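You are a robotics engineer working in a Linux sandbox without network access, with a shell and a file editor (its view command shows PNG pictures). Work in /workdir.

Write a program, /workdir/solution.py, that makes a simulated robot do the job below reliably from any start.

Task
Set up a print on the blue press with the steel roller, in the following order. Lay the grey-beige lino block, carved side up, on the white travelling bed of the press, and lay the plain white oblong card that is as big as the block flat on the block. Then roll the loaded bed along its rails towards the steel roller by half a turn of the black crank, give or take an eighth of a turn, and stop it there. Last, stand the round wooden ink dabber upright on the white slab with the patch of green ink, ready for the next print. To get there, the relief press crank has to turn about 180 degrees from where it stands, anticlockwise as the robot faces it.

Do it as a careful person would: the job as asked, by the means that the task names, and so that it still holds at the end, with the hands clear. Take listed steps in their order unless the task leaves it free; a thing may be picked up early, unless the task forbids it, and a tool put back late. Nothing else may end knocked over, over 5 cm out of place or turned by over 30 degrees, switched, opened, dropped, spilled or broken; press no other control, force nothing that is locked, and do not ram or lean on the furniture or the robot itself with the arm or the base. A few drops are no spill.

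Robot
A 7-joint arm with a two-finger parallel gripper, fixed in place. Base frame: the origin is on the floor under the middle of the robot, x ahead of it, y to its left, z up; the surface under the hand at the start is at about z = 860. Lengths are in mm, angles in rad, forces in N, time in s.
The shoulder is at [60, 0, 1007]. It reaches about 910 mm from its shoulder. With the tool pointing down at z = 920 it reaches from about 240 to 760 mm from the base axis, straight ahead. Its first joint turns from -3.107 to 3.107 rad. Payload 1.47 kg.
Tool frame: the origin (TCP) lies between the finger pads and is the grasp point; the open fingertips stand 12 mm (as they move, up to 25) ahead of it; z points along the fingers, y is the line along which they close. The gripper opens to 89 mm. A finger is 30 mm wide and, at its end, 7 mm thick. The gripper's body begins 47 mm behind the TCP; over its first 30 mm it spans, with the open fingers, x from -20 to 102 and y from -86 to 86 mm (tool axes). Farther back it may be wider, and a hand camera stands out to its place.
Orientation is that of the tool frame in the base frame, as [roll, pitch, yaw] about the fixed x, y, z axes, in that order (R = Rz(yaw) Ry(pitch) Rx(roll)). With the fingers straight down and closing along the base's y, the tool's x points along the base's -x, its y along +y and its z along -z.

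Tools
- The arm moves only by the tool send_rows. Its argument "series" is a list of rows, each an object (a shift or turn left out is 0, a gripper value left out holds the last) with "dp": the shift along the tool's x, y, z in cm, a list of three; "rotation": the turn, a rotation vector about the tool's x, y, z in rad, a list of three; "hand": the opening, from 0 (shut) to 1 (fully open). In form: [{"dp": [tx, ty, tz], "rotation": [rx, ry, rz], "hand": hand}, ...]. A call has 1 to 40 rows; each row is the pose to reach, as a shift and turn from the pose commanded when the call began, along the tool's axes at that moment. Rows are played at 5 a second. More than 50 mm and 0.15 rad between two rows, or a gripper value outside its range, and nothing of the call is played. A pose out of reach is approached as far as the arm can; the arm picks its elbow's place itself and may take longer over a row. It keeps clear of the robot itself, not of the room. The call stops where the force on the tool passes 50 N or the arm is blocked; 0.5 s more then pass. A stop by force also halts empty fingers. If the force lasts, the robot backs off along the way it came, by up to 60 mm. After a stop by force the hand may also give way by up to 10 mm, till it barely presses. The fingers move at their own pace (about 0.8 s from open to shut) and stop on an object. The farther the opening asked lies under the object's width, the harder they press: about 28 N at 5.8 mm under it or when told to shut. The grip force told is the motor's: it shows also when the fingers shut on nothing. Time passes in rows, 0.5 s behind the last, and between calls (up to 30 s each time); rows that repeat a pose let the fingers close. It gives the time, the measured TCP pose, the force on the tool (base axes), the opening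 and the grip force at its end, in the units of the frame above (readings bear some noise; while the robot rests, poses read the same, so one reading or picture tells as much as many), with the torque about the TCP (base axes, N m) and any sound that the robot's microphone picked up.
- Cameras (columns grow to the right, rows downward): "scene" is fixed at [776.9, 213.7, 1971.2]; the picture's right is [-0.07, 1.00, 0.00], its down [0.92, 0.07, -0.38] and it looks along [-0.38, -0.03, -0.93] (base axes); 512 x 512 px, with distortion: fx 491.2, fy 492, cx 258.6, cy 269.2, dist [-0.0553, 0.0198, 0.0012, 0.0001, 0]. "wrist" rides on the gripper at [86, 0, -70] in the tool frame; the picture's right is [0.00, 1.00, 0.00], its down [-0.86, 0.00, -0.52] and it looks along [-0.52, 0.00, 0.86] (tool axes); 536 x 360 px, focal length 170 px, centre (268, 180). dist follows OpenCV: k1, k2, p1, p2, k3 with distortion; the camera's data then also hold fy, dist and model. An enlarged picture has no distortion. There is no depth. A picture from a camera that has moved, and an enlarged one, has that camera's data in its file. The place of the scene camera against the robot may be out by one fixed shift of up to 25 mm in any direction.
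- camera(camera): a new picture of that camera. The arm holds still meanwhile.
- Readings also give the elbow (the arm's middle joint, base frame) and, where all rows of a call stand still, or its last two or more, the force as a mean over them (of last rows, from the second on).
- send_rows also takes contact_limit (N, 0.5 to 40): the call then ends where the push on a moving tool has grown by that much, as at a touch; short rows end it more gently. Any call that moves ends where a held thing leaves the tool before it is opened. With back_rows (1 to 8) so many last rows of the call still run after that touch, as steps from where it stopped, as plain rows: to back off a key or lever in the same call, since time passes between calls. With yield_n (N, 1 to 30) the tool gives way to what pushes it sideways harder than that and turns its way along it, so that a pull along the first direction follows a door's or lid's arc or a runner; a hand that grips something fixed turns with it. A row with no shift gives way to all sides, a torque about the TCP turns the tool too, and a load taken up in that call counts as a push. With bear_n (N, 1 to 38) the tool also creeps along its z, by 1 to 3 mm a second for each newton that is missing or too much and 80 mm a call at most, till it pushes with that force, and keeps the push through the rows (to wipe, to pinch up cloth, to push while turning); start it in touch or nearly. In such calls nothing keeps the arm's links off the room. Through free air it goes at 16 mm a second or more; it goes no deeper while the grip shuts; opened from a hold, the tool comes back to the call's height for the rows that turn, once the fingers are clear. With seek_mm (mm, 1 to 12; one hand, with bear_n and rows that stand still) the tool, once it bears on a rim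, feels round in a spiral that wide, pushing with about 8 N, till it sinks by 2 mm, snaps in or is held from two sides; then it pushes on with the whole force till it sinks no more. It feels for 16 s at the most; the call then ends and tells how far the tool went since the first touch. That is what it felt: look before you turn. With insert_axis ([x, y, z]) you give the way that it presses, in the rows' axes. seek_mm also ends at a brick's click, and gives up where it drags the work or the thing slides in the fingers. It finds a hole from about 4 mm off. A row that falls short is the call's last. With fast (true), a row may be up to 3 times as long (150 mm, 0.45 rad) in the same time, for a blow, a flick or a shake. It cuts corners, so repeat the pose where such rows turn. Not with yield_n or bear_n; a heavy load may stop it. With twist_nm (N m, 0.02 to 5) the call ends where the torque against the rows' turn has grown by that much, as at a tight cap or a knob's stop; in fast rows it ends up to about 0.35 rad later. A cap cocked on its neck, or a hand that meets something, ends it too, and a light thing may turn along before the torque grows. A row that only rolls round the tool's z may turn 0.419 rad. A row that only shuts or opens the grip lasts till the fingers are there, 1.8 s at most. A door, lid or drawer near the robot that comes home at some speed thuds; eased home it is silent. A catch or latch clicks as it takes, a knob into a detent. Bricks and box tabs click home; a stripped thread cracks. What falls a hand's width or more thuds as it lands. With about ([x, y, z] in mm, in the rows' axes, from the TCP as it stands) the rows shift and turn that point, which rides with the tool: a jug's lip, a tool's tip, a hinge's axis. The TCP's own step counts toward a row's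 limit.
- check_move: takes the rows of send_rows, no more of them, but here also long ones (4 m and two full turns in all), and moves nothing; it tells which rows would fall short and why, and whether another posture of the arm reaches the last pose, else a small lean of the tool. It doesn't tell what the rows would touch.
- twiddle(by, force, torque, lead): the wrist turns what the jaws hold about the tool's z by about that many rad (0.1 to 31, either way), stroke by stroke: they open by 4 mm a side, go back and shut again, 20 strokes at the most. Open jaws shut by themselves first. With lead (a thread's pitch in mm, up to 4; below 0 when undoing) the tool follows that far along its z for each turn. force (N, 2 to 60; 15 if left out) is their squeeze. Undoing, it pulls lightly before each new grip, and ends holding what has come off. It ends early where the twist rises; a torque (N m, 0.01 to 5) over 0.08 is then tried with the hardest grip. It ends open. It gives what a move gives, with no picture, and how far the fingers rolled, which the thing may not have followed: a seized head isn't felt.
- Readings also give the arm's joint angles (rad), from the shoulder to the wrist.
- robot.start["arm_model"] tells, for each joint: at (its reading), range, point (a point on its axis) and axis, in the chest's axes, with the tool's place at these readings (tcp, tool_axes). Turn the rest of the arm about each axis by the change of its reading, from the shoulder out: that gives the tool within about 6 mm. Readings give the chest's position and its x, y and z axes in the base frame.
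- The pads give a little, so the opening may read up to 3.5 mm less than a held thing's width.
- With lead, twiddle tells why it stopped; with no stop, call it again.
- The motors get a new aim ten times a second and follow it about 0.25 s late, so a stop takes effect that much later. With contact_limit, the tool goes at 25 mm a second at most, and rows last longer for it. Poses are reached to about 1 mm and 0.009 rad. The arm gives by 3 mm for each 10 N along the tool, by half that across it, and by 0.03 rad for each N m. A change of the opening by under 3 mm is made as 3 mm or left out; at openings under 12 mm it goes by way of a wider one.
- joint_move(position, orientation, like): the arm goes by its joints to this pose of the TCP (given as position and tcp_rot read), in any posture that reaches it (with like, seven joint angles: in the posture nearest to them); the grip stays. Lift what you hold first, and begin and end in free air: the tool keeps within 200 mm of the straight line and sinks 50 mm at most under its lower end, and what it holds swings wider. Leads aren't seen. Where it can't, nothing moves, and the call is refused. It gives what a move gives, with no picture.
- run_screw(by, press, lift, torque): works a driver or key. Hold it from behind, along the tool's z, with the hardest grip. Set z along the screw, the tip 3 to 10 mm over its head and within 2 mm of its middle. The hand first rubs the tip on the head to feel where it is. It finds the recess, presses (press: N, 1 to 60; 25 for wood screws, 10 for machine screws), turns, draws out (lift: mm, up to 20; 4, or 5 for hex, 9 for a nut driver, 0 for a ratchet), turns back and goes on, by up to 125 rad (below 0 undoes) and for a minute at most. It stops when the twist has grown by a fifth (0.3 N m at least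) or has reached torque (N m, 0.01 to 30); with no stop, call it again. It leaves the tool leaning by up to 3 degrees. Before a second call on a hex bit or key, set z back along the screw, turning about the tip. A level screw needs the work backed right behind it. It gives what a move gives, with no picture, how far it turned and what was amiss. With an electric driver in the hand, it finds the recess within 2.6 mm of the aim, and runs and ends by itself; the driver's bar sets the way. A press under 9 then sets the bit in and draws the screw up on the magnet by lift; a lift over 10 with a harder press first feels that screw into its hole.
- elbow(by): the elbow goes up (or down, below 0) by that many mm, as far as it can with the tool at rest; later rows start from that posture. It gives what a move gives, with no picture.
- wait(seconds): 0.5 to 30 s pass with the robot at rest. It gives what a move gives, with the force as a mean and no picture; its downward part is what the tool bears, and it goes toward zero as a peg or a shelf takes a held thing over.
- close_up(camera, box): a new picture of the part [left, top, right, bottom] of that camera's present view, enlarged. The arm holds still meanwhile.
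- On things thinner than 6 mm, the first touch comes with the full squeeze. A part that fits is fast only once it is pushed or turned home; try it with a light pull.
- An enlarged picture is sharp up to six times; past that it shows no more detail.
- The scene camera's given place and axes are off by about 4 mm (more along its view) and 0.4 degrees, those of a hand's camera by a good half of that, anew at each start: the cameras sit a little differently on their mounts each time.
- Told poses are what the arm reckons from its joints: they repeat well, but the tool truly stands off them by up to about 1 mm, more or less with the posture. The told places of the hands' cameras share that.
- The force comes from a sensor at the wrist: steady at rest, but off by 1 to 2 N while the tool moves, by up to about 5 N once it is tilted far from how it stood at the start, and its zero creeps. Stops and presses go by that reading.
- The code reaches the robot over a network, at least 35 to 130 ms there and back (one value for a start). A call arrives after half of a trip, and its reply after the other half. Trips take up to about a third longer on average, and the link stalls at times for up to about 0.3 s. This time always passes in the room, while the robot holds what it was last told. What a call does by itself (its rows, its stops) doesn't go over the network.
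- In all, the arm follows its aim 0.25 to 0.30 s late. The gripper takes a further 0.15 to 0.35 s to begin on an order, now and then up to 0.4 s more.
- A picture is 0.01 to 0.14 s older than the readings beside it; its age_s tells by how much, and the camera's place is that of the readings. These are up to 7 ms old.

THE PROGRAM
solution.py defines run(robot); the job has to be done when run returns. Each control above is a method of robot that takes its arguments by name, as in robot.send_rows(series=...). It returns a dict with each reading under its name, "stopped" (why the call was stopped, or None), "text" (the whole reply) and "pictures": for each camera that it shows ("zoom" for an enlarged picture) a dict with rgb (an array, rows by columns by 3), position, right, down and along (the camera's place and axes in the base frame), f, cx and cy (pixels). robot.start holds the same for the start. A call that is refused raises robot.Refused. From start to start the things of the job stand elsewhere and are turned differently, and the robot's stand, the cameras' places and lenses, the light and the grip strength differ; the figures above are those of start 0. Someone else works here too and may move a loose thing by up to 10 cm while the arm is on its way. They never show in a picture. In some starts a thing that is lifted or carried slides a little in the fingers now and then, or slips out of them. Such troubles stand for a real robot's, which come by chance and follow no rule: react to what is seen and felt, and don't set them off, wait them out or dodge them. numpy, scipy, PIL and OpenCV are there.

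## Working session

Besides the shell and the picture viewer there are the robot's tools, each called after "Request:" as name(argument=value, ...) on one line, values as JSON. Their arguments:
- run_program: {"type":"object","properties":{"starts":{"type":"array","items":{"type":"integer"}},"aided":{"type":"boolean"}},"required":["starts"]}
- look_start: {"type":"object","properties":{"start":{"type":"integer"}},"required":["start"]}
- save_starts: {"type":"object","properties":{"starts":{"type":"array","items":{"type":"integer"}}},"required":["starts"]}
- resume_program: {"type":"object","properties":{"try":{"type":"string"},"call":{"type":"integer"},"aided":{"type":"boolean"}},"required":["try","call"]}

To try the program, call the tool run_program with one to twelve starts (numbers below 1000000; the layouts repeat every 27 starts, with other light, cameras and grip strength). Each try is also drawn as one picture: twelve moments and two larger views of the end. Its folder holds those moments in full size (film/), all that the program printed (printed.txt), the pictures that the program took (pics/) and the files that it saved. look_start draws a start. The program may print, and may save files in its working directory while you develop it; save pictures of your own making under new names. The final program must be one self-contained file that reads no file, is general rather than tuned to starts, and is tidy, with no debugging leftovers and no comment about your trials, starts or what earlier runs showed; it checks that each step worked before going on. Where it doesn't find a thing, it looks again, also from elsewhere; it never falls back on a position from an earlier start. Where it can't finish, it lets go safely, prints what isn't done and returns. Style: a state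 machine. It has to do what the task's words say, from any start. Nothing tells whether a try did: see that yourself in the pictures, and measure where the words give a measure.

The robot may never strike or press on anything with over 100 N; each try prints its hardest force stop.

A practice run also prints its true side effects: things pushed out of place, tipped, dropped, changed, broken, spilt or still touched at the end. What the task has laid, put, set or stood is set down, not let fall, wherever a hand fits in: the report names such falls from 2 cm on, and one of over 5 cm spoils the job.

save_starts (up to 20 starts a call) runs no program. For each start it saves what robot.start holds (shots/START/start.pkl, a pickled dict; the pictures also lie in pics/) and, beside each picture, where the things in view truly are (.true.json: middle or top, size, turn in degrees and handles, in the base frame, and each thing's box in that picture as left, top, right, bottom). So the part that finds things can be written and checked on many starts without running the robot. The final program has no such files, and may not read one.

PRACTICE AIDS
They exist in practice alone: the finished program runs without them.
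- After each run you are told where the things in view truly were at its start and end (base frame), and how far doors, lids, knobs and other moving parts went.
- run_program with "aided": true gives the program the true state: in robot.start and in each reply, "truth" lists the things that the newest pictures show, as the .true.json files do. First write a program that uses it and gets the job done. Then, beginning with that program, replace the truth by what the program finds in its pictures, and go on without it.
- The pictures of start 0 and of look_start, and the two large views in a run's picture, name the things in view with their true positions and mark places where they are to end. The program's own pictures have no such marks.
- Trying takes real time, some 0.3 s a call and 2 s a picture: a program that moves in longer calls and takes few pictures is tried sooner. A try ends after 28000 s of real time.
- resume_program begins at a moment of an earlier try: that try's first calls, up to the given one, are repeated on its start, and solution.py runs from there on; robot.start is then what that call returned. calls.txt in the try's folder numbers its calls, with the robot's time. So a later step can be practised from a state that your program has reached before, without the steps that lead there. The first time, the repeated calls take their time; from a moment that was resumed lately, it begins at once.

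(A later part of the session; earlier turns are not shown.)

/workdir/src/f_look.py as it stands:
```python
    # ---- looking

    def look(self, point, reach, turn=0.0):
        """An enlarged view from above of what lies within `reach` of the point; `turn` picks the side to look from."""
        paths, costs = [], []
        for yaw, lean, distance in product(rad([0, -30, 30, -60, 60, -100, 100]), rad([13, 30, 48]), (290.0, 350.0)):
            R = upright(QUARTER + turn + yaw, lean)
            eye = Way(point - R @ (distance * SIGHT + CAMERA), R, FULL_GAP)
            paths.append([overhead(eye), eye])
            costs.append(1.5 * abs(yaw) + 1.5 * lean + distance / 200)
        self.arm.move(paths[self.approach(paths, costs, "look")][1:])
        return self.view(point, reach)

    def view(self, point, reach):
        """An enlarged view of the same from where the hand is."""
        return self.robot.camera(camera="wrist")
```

```bash
cd /workdir; ls; ls src tmp; wc -l src/*; cat tmp/build.sh; cat src/a_head.py
```

```text
pics
runs
shots
solution.py
src
start0
tmp
src:
a_head.py
b_arm.py
c_slide.py
e_job.py
f_look.py
z_aided.py

tmp:
a.png
base.py
build.sh
lay.py
m0.png
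m1.png
m2.png
mc.py
mont.py
s19.png
s4.png
t.py
tp.py
util.py
w0.png
  245 src/a_head.py
  217 src/b_arm.py
  208 src/c_slide.py
  351 src/e_job.py
   17 src/f_look.py
   73 src/z_aided.py
 1111 total
#!/bin/bash
# build.sh aided|aidedv
cd /workdir/src
cat a_head.py b_arm.py c_slide.py e_job.py f_look.py z_aided.py > ../solution.py
[ "$1" = v ] && sed -i 's/^VERBOSE=False/VERBOSE=True/' ../solution.py
python -c "exec(open('../solution.py').read())"
"""Sets up a print: block on the bed, card on the block, half a turn of the crank, dabber on the ink.

The block and the card are too wide and too thin to be picked off the bench, so each is slid part way
over the bench's front edge, pinched by its faces, and hinged down again where it belongs.

Everything is reckoned in the press's frame (mm, rad): the origin lies on the floor under the middle
of the roller, x runs along the rails to the right, y away from the robot and z up.
"""
from collections import Counter, namedtuple
from itertools import product

import cv2
import numpy as np
from scipy.optimize import least_squares
from scipy.spatial.transform import Rotation

rad = np.radians
UP = np.array([0.0, 0.0, 1.0])
QUARTER = np.pi / 2

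# The press and the things of the job.
BENCH_Z = 860.0
BED_Z = 946.0
BED_HALF = np.array([120.0, 90.0])
BED_X = -163.0                # middle of the bed while the crank points up
BED_TRAVEL = 28.0             # mm for each rad of the crank
CRANK_Z, CRANK_RADIUS = 980.0, 85.0
HANDLE_Y, HANDLE_RADIUS = (-175.0, -123.0), 12.0
SHEET_HALF = np.array([60.0, 45.0])
THICKNESS = {"block": 6.0, "card": 0.7}
SLAB_HALF, SLAB_THICKNESS = np.array([65.0, 60.0]), 8.0
DABBER_RADIUS, DABBER_HEIGHT = 23.0, 95.0

# The hand.
FULL_GAP = 89.0
CAMERA = np.array([86.0, 0.0, -70.0])
WRIST_LENGTH = 247.0
TRAVEL_Z = 1140.0             # the arm changes its posture at this height

Way = namedtuple("Way", "p R gap")      # a pose of the tool and the opening of the fingers


class Trouble(Exception):
    """A step went amiss; the job looks again and goes on."""


class GiveUp(Exception):
    """The job can't be finished."""


# ---------------------------------------------------------------- geometry

def heading(angle):
    """Level unit vector(s) at that angle from the x axis."""
    angle = np.asarray(angle, float)
    return np.stack([np.cos(angle), np.sin(angle), np.zeros_like(angle)], -1)


def yawed(angle):
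    """Rotation matrix (or matrices) about the vertical."""
    x = heading(angle)
    return np.stack([x, np.cross(UP, x), np.broadcast_to(UP, x.shape)], -1)


def wrap(angle, period=2 * np.pi):
    return (angle + period / 2) % period - period / 2


def at_height(point, z):
    return np.array([point[0], point[1], z], float)


def upright(yaw, lean=0.0):
    """Fingers down and side by side; the camera faces `yaw` and the fingers lean that way."""
    return yawed(yaw) @ Rotation.from_euler("y", -lean).as_matrix() @ np.diag([1.0, -1.0, -1.0])


def flatwise(yaw, dip, camera_side):
    """One finger over the other, pointing along `yaw` and `dip` below level; camera left (1) or right (-1)."""
    z = np.array([np.cos(dip), 0.0, -np.sin(dip)])
    x = np.array([0.0, camera_side, 0.0])
    return yawed(yaw) @ np.column_stack([x, np.cross(z, x), z])


def shifted(way, by):
    return way._replace(p=way.p + by)


def overhead(way):
    """The pose at travelling height from which `way` is approached, in front of the shelf."""
    return way._replace(p=np.array([way.p[0], min(way.p[1], -190.0), max(way.p[2], TRAVEL_Z)]))


def subdivide(paths, step, turn):
    """Cuts paths of equally many ways into short steps: positions, orientations and gaps, each [path, step]."""
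    p, R, gap = (np.array([[way[k] for way in path] for path in paths], float) for k in range(3))
    out = [(p[:, 0], R[:, 0], gap[:, 0])]
    for i in range(p.shape[1] - 1):
        shift = p[:, i + 1] - p[:, i]
        twist = Rotation.from_matrix(R[:, i].transpose(0, 2, 1) @ R[:, i + 1]).as_rotvec()
        need = max(np.linalg.norm(shift, axis=1).max() / step, np.linalg.norm(twist, axis=1).max() / turn)
        count = max(1, int(np.ceil(need)))
        for t in np.arange(1, count + 1) / count:
            out.append((p[:, i] + t * shift, R[:, i] @ Rotation.from_rotvec(t * twist).as_matrix(),
                        gap[:, i] + t * (gap[:, i + 1] - gap[:, i])))
    return tuple(np.stack(column, 1) for column in zip(*out))


def placed(points, p, R):
    """Points given in the tool's frame [..., n, 3], with the tool at the poses p, R."""
    return points @ np.swapaxes(R, -1, -2) + p[..., None, :]


def outline(pose, half, z):
    """Corners (the first four) and further rim points of rectangles at pose[..., (x, y, yaw)]."""
    rim = np.array([(1, 1), (-1, 1), (-1, -1), (1, -1), (1, 0), (-1, 0),
                    (0.33, 1), (-0.33, 1), (0.33, -1), (-0.33, -1)]) * half
    pose = np.asarray(pose, float)
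    middle = np.concatenate([pose[..., :2], np.full(pose.shape[:-1] + (1,), z)], -1)
    return placed(np.pad(rim, ((0, 0), (0, 1))), middle, yawed(pose[..., 2]))


def handle_point(angle, y):
    """Axis of the crank's handle; the angle runs anticlockwise from the top, as the robot faces it."""
    angle, y = np.broadcast_arrays(angle, y)
    return np.stack([-CRANK_RADIUS * np.sin(angle), y, CRANK_Z + CRANK_RADIUS * np.cos(angle)], -1)


def shortfall(value, wanted, least=0.0):
    """A cost: 0 from `wanted` up, 1 at `least`, and endless below that."""
    return np.where(value < least, np.inf, (np.maximum(wanted - value, 0) / (wanted - least)) ** 2)


# ---------------------------------------------------------------- shapes of the hand and the room

def knuckle_angle(gap):
    return np.arcsin((gap / 2 - 9) / 55)


def tip_length(gap):
    """How far the fingertips stand ahead of the TCP."""
    return 55 * np.cos(knuckle_angle(gap)) - 29.9


def hand_spheres(gap):
    """Centres [..., n, 3] and radii of spheres that fill the hand, bar the very fingertips."""
    gap = np.asarray(gap, float)
    tip, swing = tip_length(gap), knuckle_angle(gap) + rad(27)
    spheres = [(0, 0, -150, 42), (0, 0, -195, 42), (0, 0, -240, 48),
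               (-42, 0, -101, 24), (55, 0, -100, 22), (86, 0, -78, 27)]
    for side in (-1, 1):
        spheres += [(0, side * 27, -72, 27), (0, side * 18, -110, 36),
                    (0, side * (23 + 55 * np.sin(swing)), 55 * np.cos(swing) - 97, 14)]
        spheres += [(x, side * (gap / 2 + 5), tip - back, 9) for x in (-8, 8) for back in (22, 38)]
    centres = np.stack([np.stack(np.broadcast_arrays(x, y, z, gap)[:3], -1) for x, y, z, _ in spheres], -2)
    return centres, np.array([sphere[3] for sphere in spheres], float)


def fingertips(gap):
    """Points that fill the last centimetres of both fingers."""
    return np.array([(x, side * (gap / 2 + part * np.interp(back, (0, 10), (6, 13))), tip_length(gap) - back)
                     for x in np.linspace(-16, 16, 17) for side in (-1, 1)
                     for part in np.linspace(0, 1, 4) for back in np.arange(0, 16, 1.0)])


def pushing_offset(R, gap, ahead, height):
    """From the spot on the ground under the edge that the fingers push along `ahead`, to the TCP.

    The fingers just touch the ground, and the pushed edge reaches up to `height`."""
    points = fingertips(gap) @ R.T
    ground = points[:, 2].min()
    low = points[points[:, 2] <= ground + height]
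    front = low[low @ ahead > (low @ ahead).max() - 0.5]
    return -at_height(front.mean(0), ground)


def box(xs, ys, zs):
    """An upright box as (middle, half sizes, yaw)."""
    ends = np.array([xs, ys, zs], float)
    return ends.mean(1), np.abs(ends[:, 1] - ends[:, 0]) / 2, 0.0


def standing(pose, half, z, height):
    return at_height(pose, z + height / 2), np.array([*half, height / 2]), pose[2]


def bench(edge):
    """The bench, whose front is at y = `edge`."""
    return box((-360, 2000), (edge, 190), (0, BENCH_Z))


def crank_boxes(angle):
    x, _, z = handle_point(angle, 0.0)
    reach = HANDLE_RADIUS + 2
    return [box((x - reach, x + reach), (HANDLE_Y[0] - 2, -112), (z - reach, z + reach)),
            box((min(x, 0) - 12, max(x, 0) + 12), (-126, -112), (min(z, CRANK_Z) - 12, max(z, CRANK_Z) + 12))]


def furniture(edge):
    """The press without its crank, and what stands round it."""
    return [box((-360, 2000), (edge - 30, 190), (0, BENCH_Z - 55)),         # drawers and their handles
            box((-2000, 2000), (158, 600), (0, 1040)),                      # upstand
            box((-2000, 2000), (175, 600), (0, 2500)),                      # wall
            box((-2000, 2000), (20, 600), (1310, 2500)),                    # shelf
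            box((-2000, -385), (-170, 600), (0, 1100)),                     # drying rack
            box((-2000, -370), (80, 600), (0, 1500)),
            box((440, 2000), (-215, 600), (0, 1150)),                       # things farther along the bench
            box((450, 2000), (edge, 600), (0, BENCH_Z + 20)),
            box((-292, 297), (-118, 118), (0, BENCH_Z + 13)),               # foot of the press
            box((-285, 290), (-91, 91), (0, BED_Z)),                        # rails and bed
            box((-30, 30), (-100, 100), (0, 1012)),                         # roller
            box((-50, 50), (-114, -92), (0, 1054)),                         # side frames
            box((-50, 50), (92, 114), (0, 1054))]


def clearance(boxes, points):
    """Distance from each point to the nearest box; below 0 inside one."""
    x, y, z = np.moveaxis(np.asarray(points, np.float32), -1, 0).copy()
    best = np.full(x.shape, 1000, np.float32)
    for middle, half, yaw in boxes:
        (mx, my, mz), (hx, hy, hz) = middle.tolist(), half.tolist()
        a, b = x - mx, y - my
        if yaw:
            cos, sin = float(np.cos(yaw)), float(np.sin(yaw))
            a, b = cos * a + sin * b, cos * b - sin * a
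        a, b, c = np.abs(a) - hx, np.abs(b) - hy, np.abs(z - mz) - hz
        outside = np.sqrt(np.maximum(a, 0) ** 2 + np.maximum(b, 0) ** 2 + np.maximum(c, 0) ** 2)
        best = np.minimum(best, outside + np.minimum(np.maximum(np.maximum(a, b), c), 0))
    return best


def hand_cost(boxes, p, R, gap, least=2.0):
    """The cost of the hand's nearness to the boxes along the poses [..., step]; endless where it would meet one."""
    centres, radii = hand_spheres(gap)
    points = placed(centres, p, R).astype(np.float32)
    return sum(shortfall((clearance([one], points) - radii).min((-1, -2)), 18.0, least) for one in boxes)


def rod_distance(points, a, b):
    """Distance of points [..., n, 3] from the segment a to b."""
    a, span = a[..., None, :], (b - a)[..., None, :]
    t = np.clip(((points - a) * span).sum(-1) / (span * span).sum(-1), 0, 1)
    return np.linalg.norm(points - a - t[..., None] * span, axis=-1)
```

```bash
cd /workdir; cat src/b_arm.py
```

```text
# ---------------------------------------------------------------- the arm

class Kinematics:
    """The arm's model, for many postures at once; `origin` and `axes` place the working frame in the base frame."""

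    def __init__(self, start, origin, axes):
        model = start["arm_model"]
        chest = axes.T @ np.array(start["chest axes"]).T
        offset = axes.T @ (np.array(start["chest position"]) - origin)
        self.at = np.array(model["at"])
        self.low, self.high = np.array(model["range"]).T
        self.points = np.array(model["point"]) @ chest.T + offset
        self.axes = np.array(model["axis"]) @ chest.T
        self.axes /= np.linalg.norm(self.axes, axis=1, keepdims=True)
        self.tcp = chest @ model["tcp"] + offset
        self.tool = chest @ np.array(model["tool_axes"]).T
        self.shoulder = self.points[0]
        self.forward = np.arctan2(chest[1, 0], chest[0, 0])
        self.pole = axes.T @ (np.array([-108.0, 163.0, 0.0]) - origin)      # it carries the scene camera

    def chain(self, q):
        """For postures q[n, 7]: a point on each joint's axis, the axes, and the tool's pose."""
        R, t = np.tile(np.eye(3), (len(q), 1, 1)), np.zeros((len(q), 3))
        points, axes = [], []
        for j in range(7):
            points.append(R @ self.points[j] + t)
            axes.append(R @ self.axes[j])
            R = R @ Rotation.from_rotvec(np.outer(q[:, j] - self.at[j], self.axes[j])).as_matrix()
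            t = points[j] - R @ self.points[j]
        return np.stack(points, 1), np.stack(axes, 1), R @ self.tcp + t, R @ self.tool

    def solve(self, q, p, R, rounds):
        """Takes the postures to the poses by the least change; gives them and what they miss by (mm)."""
        lever = 300.0
        for remaining in range(rounds, -1, -1):
            points, axes, tcp, tool = self.chain(q)
            miss = np.hstack([(p - tcp) / lever, Rotation.from_matrix(R @ tool.transpose(0, 2, 1)).as_rotvec()])
            if not remaining:
                return q, np.linalg.norm(miss, axis=1) * lever
            Jt = np.concatenate([np.cross(axes, tcp[:, None] - points) / lever, axes], 2)
            dq = (Jt @ np.linalg.solve(Jt.transpose(0, 2, 1) @ Jt + 2e-3 * np.eye(6), miss[..., None]))[..., 0]
            q = np.clip(q + dq / np.maximum(1, 2 * np.abs(dq).max(1, keepdims=True)), self.low, self.high)

    def guesses(self, p, R):
        """Elbow-up postures [pose, guess, 7] from which to solve for the poses."""
        reach = p - WRIST_LENGTH * R[:, :, 2] - self.shoulder
        bearing = wrap(np.arctan2(reach[:, 1], reach[:, 0]) - self.forward)
        shapes = np.array([(-swivel, 0.1, swivel, 1.2, 0.0, 1.2, roll)
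                           for swivel in (-0.6, 0.0, 0.6) for roll in (-1.8, 1.8)])
        return shapes + bearing[:, None, None] * np.eye(7)[0]

    def room_to_move(self, boxes, q):
        """How far the links stay from the boxes, and the wrist and hand from the rest of the robot."""
        points, axes, tcp, tool = self.chain(q)
        upper, elbow, wrist = points[:, 2], points[:, 3], points[:, 4]
        links = np.stack([wrist - back * axes[:, 4] for back in (0, 90, 180, 270)] + [elbow, upper], 1)
        centres, radii = hand_spheres(FULL_GAP / 2)
        hand = np.concatenate([placed(centres, tcp, tool), wrist[:, None]], 1)
        radii = np.append(radii, 50)
        foot, mast = at_height(self.shoulder, 0), at_height(self.pole, 2000)
        return np.min([clearance(boxes, links).min(1) - 60,
                       (rod_distance(hand, foot, self.shoulder) - radii).min(1) - 70,
                       (rod_distance(hand, self.shoulder, upper) - radii).min(1) - 55,
                       (rod_distance(hand, self.pole, mast) - radii).min(1) - 30,
                       rod_distance(links, self.pole, mast).min(1) - 90], 0)

    def follow(self, boxes, q, p, R):
        """The cost of following the poses p, R [n, step] from the postures q; endless where it fails."""
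        worst, margin, room, jerk = np.zeros(len(q)), np.full(len(q), np.inf), np.full(len(q), np.inf), 0.0
        for i in range(p.shape[1]):
            before = q
            q, miss = self.solve(q, p[:, i], R[:, i], 3)
            worst = np.maximum(worst, miss)
            jerk = np.maximum(jerk, np.abs(q - before).max(1))
            margin = np.minimum(margin, np.minimum(q - self.low, self.high - q).min(1))
            room = np.minimum(room, self.room_to_move(boxes, q))
        return (shortfall(-worst, -0.2, -1.5) + 2 * shortfall(margin, 0.5, 0.05) + 3 * shortfall(room, 50)
                + shortfall(-jerk, -0.3, -0.8))

    def swing_is_clear(self, boxes, q_from, q_to):
        """Whether the joints can go straight from one posture to the other."""
        q = np.linspace(q_from, q_to, 30)[1:]
        _, _, tcp, tool = self.chain(q)
        return np.isfinite(hand_cost(boxes, tcp, tool, FULL_GAP, 15.0)) and self.room_to_move(boxes, q).min() > 0


class Arm:
    """Moves the robot and takes its pictures, in the working frame."""

    def __init__(self, robot):
        self.robot, self.reply, self.gap = robot, robot.start, FULL_GAP
        self.set_frame(np.zeros(3), np.eye(3))

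    def set_frame(self, origin, axes):
        self.origin, self.axes = origin, axes
        self.model = Kinematics(self.robot.start, origin, axes)

    @property
    def here(self):
        R = Rotation.from_euler("xyz", self.reply["tcp_rot"]).as_matrix()
        return Way(self.axes.T @ (np.array(self.reply["position"]) - self.origin), self.axes.T @ R, self.gap)

    @property
    def posture(self):
        return np.array(self.reply["joint angles"])

    @property
    def holding(self):
        return self.gap == 0 and self.reply["finger_gap"] > 0.3

    def rows(self, ways):
        p0, R0, _ = self.here
        return [{"dp": (R0.T @ (p - p0) / 10).tolist(),
                 "rotation": Rotation.from_matrix(R0.T @ R).as_rotvec().tolist(),
                 "hand": float(np.clip(gap / FULL_GAP, 0, 1))} for p, R, gap in ways]

    def try_move(self, ways, step=30.0, turn=0.12, slack=8.0, **options):
        """Goes through the ways. Gives None on arrival, else why it stopped."""
        steps = [Way(*way) for way in zip(*(part[0, 1:] for part in subdivide([[self.here, *ways]], step, turn)))]
        while steps:
            batch, steps = steps[:38], steps[38:]
            self.reply = self.robot.send_rows(series=self.rows(batch + batch[-1:] * 2), **options)
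            self.gap = batch[-1].gap
            if self.reply["stopped"]:
                if batch[0].gap != batch[-1].gap:
                    self.gap = self.reply["finger_gap"]
                return self.reply["stopped"]
            if "out of reach" in self.reply["text"] or np.linalg.norm(self.here.p - batch[-1].p) > slack:
                return "the arm fell short"
        return None

    def move(self, ways, **options):
        stopped = self.try_move(ways, **options)
        if stopped:
            raise Trouble(stopped)

    def grip(self, gap):
        self.reply = self.robot.send_rows(series=[{"hand": gap / FULL_GAP}] * 3)
        self.gap = gap

    def feel_down(self, expected, beyond, force):
        """Sinks until it touches, at most `beyond` under the expected height of the TCP; tells whether it did."""
        while True:
            start = self.here
            stopped = self.try_move([start._replace(p=at_height(start.p, expected - beyond))],
                                    step=2.0, contact_limit=force)
            if stopped and "changed" not in stopped:
                raise Trouble(stopped)
            z = self.here.p[2]
            if not stopped or z < expected + 2.5 or z > start.p[2] - 1.5:      # an early touch is felt twice
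                return bool(stopped)

    def scrape(self, ways, free_force):
        """Goes along the ways bearing lightly on the surface; `free_force` is the reading in free air."""
        press = {"bear_n": float(max(1.0, free_force + 2.5)), "insert_axis": (-self.here.R[2]).tolist()}
        self.move([self.here], **press)
        level = (self.here.p - ways[0].p)[2] * UP
        self.move([shifted(way, level) for way in ways[1:]], step=8.0, turn=0.08, **press)

    def swing(self, way, posture):
        """Goes to the pose by the joints; tells whether it got there."""
        try:
            self.reply = self.robot.joint_move(
                position=(self.axes @ way.p + self.origin).tolist(),
                orientation=Rotation.from_matrix(self.axes @ way.R).as_euler("xyz").tolist(), like=posture.tolist())
        except self.robot.Refused:
            return False
        if self.reply["stopped"]:
            raise Trouble(self.reply["stopped"])
        return np.linalg.norm(self.here.p - way.p) < 10

    def swing_round(self, boxes, way, posture):
        """Like swing, but by way of a posture high over the bench where the direct way isn't free."""
        if self.model.swing_is_clear(boxes, self.posture, posture) and self.swing(way, posture):
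            return True
        for rise in (0.0, 0.4):
            via = (self.posture + posture) / 2
            via[1:6] = -0.3 - rise / 2, 0.0, 1.2 + rise / 2, 0.0, 1.5 + rise
            if all(self.model.swing_is_clear(boxes, *leg) for leg in ((self.posture, via), (via, posture))):
                _, _, tcp, tool = self.model.chain(via[None])
                if self.swing(Way(tcp[0], tool[0], self.gap), via) and self.swing(way, posture):
                    return True
        return False

    def rank(self, boxes, paths, costs):
        """The paths that the arm can follow, best first: (index, posture at the path's start)."""
        p, R, gap = subdivide(paths, 20.0, 0.2)
        costs = np.asarray(costs, float) + 2 * hand_cost(boxes, p, R, gap)
        free = [i for i in np.argsort(costs)[:60] if np.isfinite(costs[i])]
        if not free:
            return []
        p, R, _ = subdivide([paths[i] for i in free], 45.0, 0.25)
        guesses = self.model.guesses(p[:, 0], R[:, 0])
        owner = np.repeat(np.arange(len(free)), guesses.shape[1])
        q, miss = self.model.solve(guesses.reshape(-1, 7), p[owner, 0], R[owner, 0], 30)
        q, owner = q[miss < 1], owner[miss < 1]
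        if not len(q):
            return []
        index = np.array(free)[owner]
        total = (costs[index] + self.model.follow(boxes, q, p[owner], R[owner])
                 + 0.05 * np.abs(q - self.posture).sum(1) + 0.15 * np.abs(q[:, [2, 4]]).sum(1) + (q[:, 5] < 0))
        return [(index[k], q[k]) for k in np.argsort(total) if np.isfinite(total[k])]

    def approach(self, boxes, paths, costs):
        """Goes to the start of the best path that the arm can follow. Gives its index, or None."""
        for index, posture in self.rank(boxes, paths, costs)[:6]:
            path = paths[index]
            if not self.swing_round(boxes, path[0], posture):
                continue
            p, R, _ = subdivide([path], 45.0, 0.25)
            if not np.isfinite(self.model.follow(boxes, self.posture[None], p, R)[0]):
                continue
            if len(path) == 1 or "every row is in reach" in self.robot.check_move(series=self.rows(path[1:]))["text"]:
                return index
        return None
```

```bash
cd /workdir; cat src/c_slide.py
```

```text
# ---------------------------------------------------------------- sliding and pinching the flat things
# A sheet (the block or the card) has the pose (x, y, yaw of its long side). A push is (side, bend, length):
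# both fingers bear on one edge and drive the sheet along yaw + side * 90 degrees, on an arc of that curvature.

PUSH_BEND = (1 / 150, 1 / 100)           # the tightest arcs for a push on a short and on a long edge
PUSH_LEVER = (3000.0, 2600.0)            # on an arc the fingers bear off the middle by this times the bend
RUN_UP = 9.0                             # the fingers come down this far behind the edge
INSET = 15.0                             # the sheet's middle stays this far within the bench's edge
PINCH_DIP, LAY_DIP = rad(40), rad(42)
PINCH_DEPTH = 33.0


def slid(pose, side, bend, length):
    """Where a push takes the sheet."""
    turn = bend * length
    chord = length * np.sinc(turn / (2 * np.pi))
    course = pose[..., 2] + side * QUARTER + turn / 2
    return np.stack([pose[..., 0] + chord * np.cos(course), pose[..., 1] + chord * np.sin(course),
                     pose[..., 2] + turn], -1)


def length_to(pose, side, bend, y):
    """How long a push must be to bring the sheet's middle forward to y; NaN where it never does."""
    course = pose[..., 2] + side * QUARTER
    with np.errstate(invalid="ignore"):
        arrival = -np.arccos(np.cos(course) - bend * (y - pose[..., 1]))
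        return (wrap(arrival - course) * np.sign(bend)) / np.abs(bend)


class Stance:
    """A way to hold the hand for a push along x: its orientation, its opening, and how little it is liked."""

    def __init__(self, R, gap, cost):
        self.R, self.gap, self.cost = R, gap, cost
        self.offset = {name: pushing_offset(R, gap, heading(0.0), thickness)
                       for name, thickness in THICKNESS.items()}
        self.toes = np.array([(x, side * (gap / 2 + out), tip_length(gap) - back)
                              for x in (-16, 16) for side in (-1, 1) for out, back in ((6, 0), (13, 10))])

    def poses(self, name, track, side, bend):
        """The tool's poses [..., step] as it pushes a sheet along `track` with its fingertips on the bench."""
        side, bend = np.asarray(side)[..., None], np.asarray(bend)[..., None]
        contact = np.stack(np.broadcast_arrays(-SHEET_HALF[side % 2], -np.take(PUSH_LEVER, side % 2) * bend, 0), -1)
        frames = yawed(track[..., 2] + side * QUARTER)
        p = track * (1, 1, 0) + BENCH_Z * UP + (frames @ (contact + self.offset[name])[..., None])[..., 0]
        return p, frames @ self.R


# The hand stands upright or leans over the sheet, with the fingers side by side or, for narrow places, shut.
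STANCES = sorted([Stance(R, 36.0, 0.5 * lean) for lean in rad([0, 20, 35, 48])
                  for R in (upright(0.0, -lean), upright(np.pi, lean))]
                 + [Stance(flatwise(0.0, QUARTER, side), 0.0, 0.8) for side in (1, -1)],
                 key=lambda stance: stance.cost)


def push_track(pose, side, bend, length, count):
    """Poses [..., count + 1] along pushes, the first of them a run-up behind the sheet."""
    side, bend, length = (np.asarray(value)[..., None] for value in (side, bend, length))
    along = np.concatenate([np.full(length.shape, -RUN_UP), length * np.linspace(0, 1, count)], -1)
    return slid(pose[..., None, :], side, np.where(along < 0, 0, bend), along)


class Pinch:
    """A hold on a sheet's near long edge, and the poses that hinge it up or down about its far edge."""

    def __init__(self, thickness, camera_side, offset, depth):
        self.thickness, self.camera_side, self.offset, self.depth = thickness, camera_side, offset, depth

    @staticmethod
    def at_edge(pose, edge):
        """For sheets over the bench's edge: the hand's course, its offset to the left, and the depth it gets."""
        skew = wrap(pose[..., 2], np.pi)
        offset = 25 * np.clip(skew / rad(15), -1, 1)
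        overhang = (SHEET_HALF[1] - (pose[..., 1] - edge) / np.cos(skew)
                    + (np.abs(offset) - 16) * np.abs(np.tan(skew)))
        return skew + QUARTER, offset, np.minimum((overhang - 3) / np.cos(PINCH_DIP), PINCH_DEPTH)

    def hinged(self, middle, course, dip, slope, gap):
        """The lower finger bears the near edge of a sheet that rises by `slope` from where it lay at `middle`."""
        ahead, left = heading(course), heading(course + QUARTER)
        edge = (middle + SHEET_HALF[1] * ahead + self.offset * left
                - 2 * SHEET_HALF[1] * (np.cos(slope) * ahead - np.sin(slope) * UP))
        along, across = np.cos(dip) * ahead - np.sin(dip) * UP, np.sin(dip) * ahead + np.cos(dip) * UP
        return Way(edge + (self.depth - tip_length(gap)) * along + gap / 2 * across,
                   flatwise(course, dip, self.camera_side), gap)

    def held(self, middle, course, dip):
        """The shut hand holds the sheet with its far edge where it would be if it lay at `middle`."""
        return self.hinged(middle, course, dip, dip, self.thickness)._replace(gap=0.0)

    def rim(self):
        """Points round the held sheet, in the tool's frame."""
        tcp, R, _ = self.held(np.zeros(3), QUARTER, 0.0)
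        return (outline((0, 0, 0), SHEET_HALF, 0.0) - tcp) @ R

    def pick_up(self, middle, course):
        """The ways down in front of the bench, and those that get under the sheet and hinge it up."""
        wide = (self.thickness + 9 + self.depth * np.sin(PINCH_DIP)) / np.cos(PINCH_DIP)
        narrow, ahead = self.thickness + 14, heading(course)
        under = self.hinged(middle, course, PINCH_DIP, 0.0, wide)
        before = shifted(under, -40 * ahead - 4 * UP)
        top = PINCH_DIP - 7 / (2 * SHEET_HALF[1])
        lift = [self.hinged(middle, course, PINCH_DIP, t * top, np.interp(t, (0.15, 1), (wide, narrow)))
                for t in np.linspace(0, 1, 7)]
        raised = shifted(self.held(middle, course, PINCH_DIP), 2 * ahead + 4 * UP)._replace(gap=narrow)
        return [overhead(before), shifted(before, 110 * UP), before], [shifted(under, -4 * UP), *lift, raised]

    def let_down(self, middle, course):
        """From where the far edge touches: the ways that open, lower the near edge and draw out."""
        gap, back = 36.0, -heading(course)
        first = LAY_DIP - (gap - self.thickness) / (4 * SHEET_HALF[1])
        last = np.arcsin((2 + 7 * np.cos(LAY_DIP) + self.depth * np.sin(LAY_DIP)) / (2 * SHEET_HALF[1]))
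        ways = [self.hinged(middle, course, LAY_DIP, slope, gap) for slope in np.linspace(first, last, 4)]
        return ways + [shifted(ways[-1], 32 * back), shifted(ways[-1], 40 * back + 25 * UP)]


class SlidePlanner:
    """Finds up to three pushes that leave a sheet over the bench's edge where the hand can pinch it."""

    def __init__(self, name, fixed, loose, edge, shoulder, elbow_room):
        self.name, self.edge, self.shoulder, self.elbow_room = name, edge, shoulder, elbow_room
        self.fixed, self.loose, self.boxes = fixed, loose, fixed + loose + [bench(edge)]

    def pinch_cost(self, pose, spare=0.0):
        """How awkward the pinch is at these poses; `spare` (0 to 1) leaves room for a push's error."""
        course, offset, depth = Pinch.at_edge(pose, self.edge)
        skew, inset = np.abs(course - QUARTER), pose[..., 1] - self.edge
        wrist = pose - (30 + WRIST_LENGTH * np.cos(PINCH_DIP)) * heading(course) \
            + offset[..., None] * heading(course + QUARTER)
        reach = np.linalg.norm((wrist - self.shoulder)[..., :2], axis=-1) - self.elbow_room
        fit = (depth >= 27 + 4 * spare) & (inset >= 5 + 8 * spare) & (skew <= rad(43 - 7 * spare))
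        return np.where(fit, 0.5 * (skew / rad(40)) ** 2 + 0.7 * shortfall(reach, 70, 20 * spare), np.inf)

    def pinch_room(self, pose):
        """The cost of the hand's nearness to other things in the pinch."""
        course, offset, depth = Pinch.at_edge(pose, self.edge)
        cost = np.inf
        for camera_side in (1, -1):
            way = Pinch(THICKNESS[self.name], camera_side, 0.0, PINCH_DEPTH).held(BENCH_Z * UP, 0.0, PINCH_DIP)
            p = pose * (1, 1, 0) + yawed(course) @ way.p + offset[:, None] * heading(course + QUARTER)
            cost = np.minimum(cost, hand_cost(self.boxes, p[:, None], (yawed(course) @ way.R)[:, None], 20.0, 4.0))
        return cost

    def stance_cost(self, stance, track, side, bend):
        """The cost of the pushes in that stance; endless where the hand would meet something."""
        p, R = stance.poses(self.name, track, side, bend)
        toes = placed(stance.toes, p + UP, R)
        cost = (stance.cost + hand_cost(self.boxes, p, R, stance.gap, 3.0)
                + shortfall(clearance(self.fixed + self.loose, toes).min((-1, -2)), 10.0, 3.0))
        within = (toes[..., ::2, 1] - self.edge).reshape(toes.shape[:-2] + (2, 2)).max(-2)
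        climbs = ((within[..., 0, :] < 3) & (within.max(-2) > -3)).any(-1)
        return np.where(climbs | (within[..., 0, :].max(-1) < 3), np.inf, cost)    # the fingers scrape on the bench

    def push_cost(self, pose, push):
        """The cost of the pushes [n, 3] from the poses; endless where the sheet or the hand would meet something."""
        side, bend, length = push[:, 0].astype(int), push[:, 1], push[:, 2]
        track = push_track(pose, side, bend, length, 7)
        rim = outline(track[:, 1:], SHEET_HALF, BENCH_Z + 0.5)
        cost = (3 * shortfall(clearance(self.loose, rim[:, 1:]).min((1, 2)), 14.0, -5.0)
                + 2 * shortfall(clearance(self.fixed, rim[:, 1:]).min((1, 2)), 6.0, -9.0))
        inset = np.minimum(track[:, 1:, 1] - self.edge, track[:, 1:, 0] + 340)
        cost[inset.min(1) < np.minimum(inset[:, 0], INSET) - 2] = np.inf
        hand = np.full(len(push), np.inf)
        for stance in STANCES:
            open_ = np.isfinite(cost) & (hand > stance.cost + 0.4)
            hand[open_] = np.minimum(
                hand[open_], self.stance_cost(stance, track[open_][:, [0, 2, 4, 7]], side[open_], bend[open_]))
        return cost + hand

    def options(self, pose, lengths):
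        """All pushes from the poses [n, 3], to the edge or by the given lengths: (from which pose, push, end)."""
        kinds = np.array([(side, PUSH_BEND[side % 2] * part) for side in range(4) for part in (-1, -0.5, 1e-4, 0.5, 1)])
        parent, kind = (grid.ravel() for grid in np.indices((len(pose), len(kinds))))
        side, bend = kinds[kind].T
        reach = length_to(pose[parent], side, bend, self.edge + INSET)
        length = np.concatenate([reach] + [np.full(len(parent), value) for value in lengths])
        parent, side, bend = (np.tile(column, len(lengths) + 1) for column in (parent, side, bend))
        keep = (length > 1) & (length < 260) & (np.abs(bend * length) < rad(100))
        parent, push = parent[keep], np.column_stack([side, bend, length])[keep]
        return parent, push, slid(pose[parent], *push.T)

    def plan(self, start):
        """First pushes of the best plans, best first; failing those, pushes that bring the sheet into the open."""
        pose, spent, first, found = start[None], np.zeros(1), None, []
        for depth in range(3):
            parent, push, end = self.options(pose, np.arange(20, 230, 20) if depth < 2 else ())
            cost = spent[parent] + 1 + push[:, 2] / 250 + 0.4 * np.abs(push[:, 1] * push[:, 2])
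            opening = push if first is None else first[parent]
            total = cost + self.pinch_cost(end, spare=1.0)
            order = np.argsort(total)[:min(2500, np.isfinite(total).sum())]
            total = total[order] + self.push_cost(pose[parent[order]], push[order]) + self.pinch_room(end[order])
            found += [(total[k], tuple(opening[order[k]])) for k in np.flatnonzero(np.isfinite(total))]
            if depth == 2 or min(found, default=(np.inf,))[0] < depth + 2.6:
                break
            order = np.argsort(cost)
            order = order[(end[order, 1] > self.edge + 5) & (end[order, 1] < -160)]
            if depth:
                cell = np.round(end[order] / (15, 15, rad(10))).astype(int) % (1000, 1000, 18)
                order = order[np.sort(np.unique(cell, axis=0, return_index=True)[1])][:5000]
            cost = cost[order] + self.push_cost(pose[parent[order]], push[order])
            free = np.isfinite(cost)
            pose, spent, first = end[order[free]], cost[free], opening[order[free]]
            if not depth:
                gain = abs(start[1] - self.edge - 90) - np.abs(pose[:, 1] - self.edge - 90)
                found += [(100 + spent[k] - gain[k] / 30, tuple(first[k])) for k in np.flatnonzero(gain > 8)]
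        return [(int(side), bend, length) for side, bend, length in dict.fromkeys(push for _, push in sorted(found))]
```

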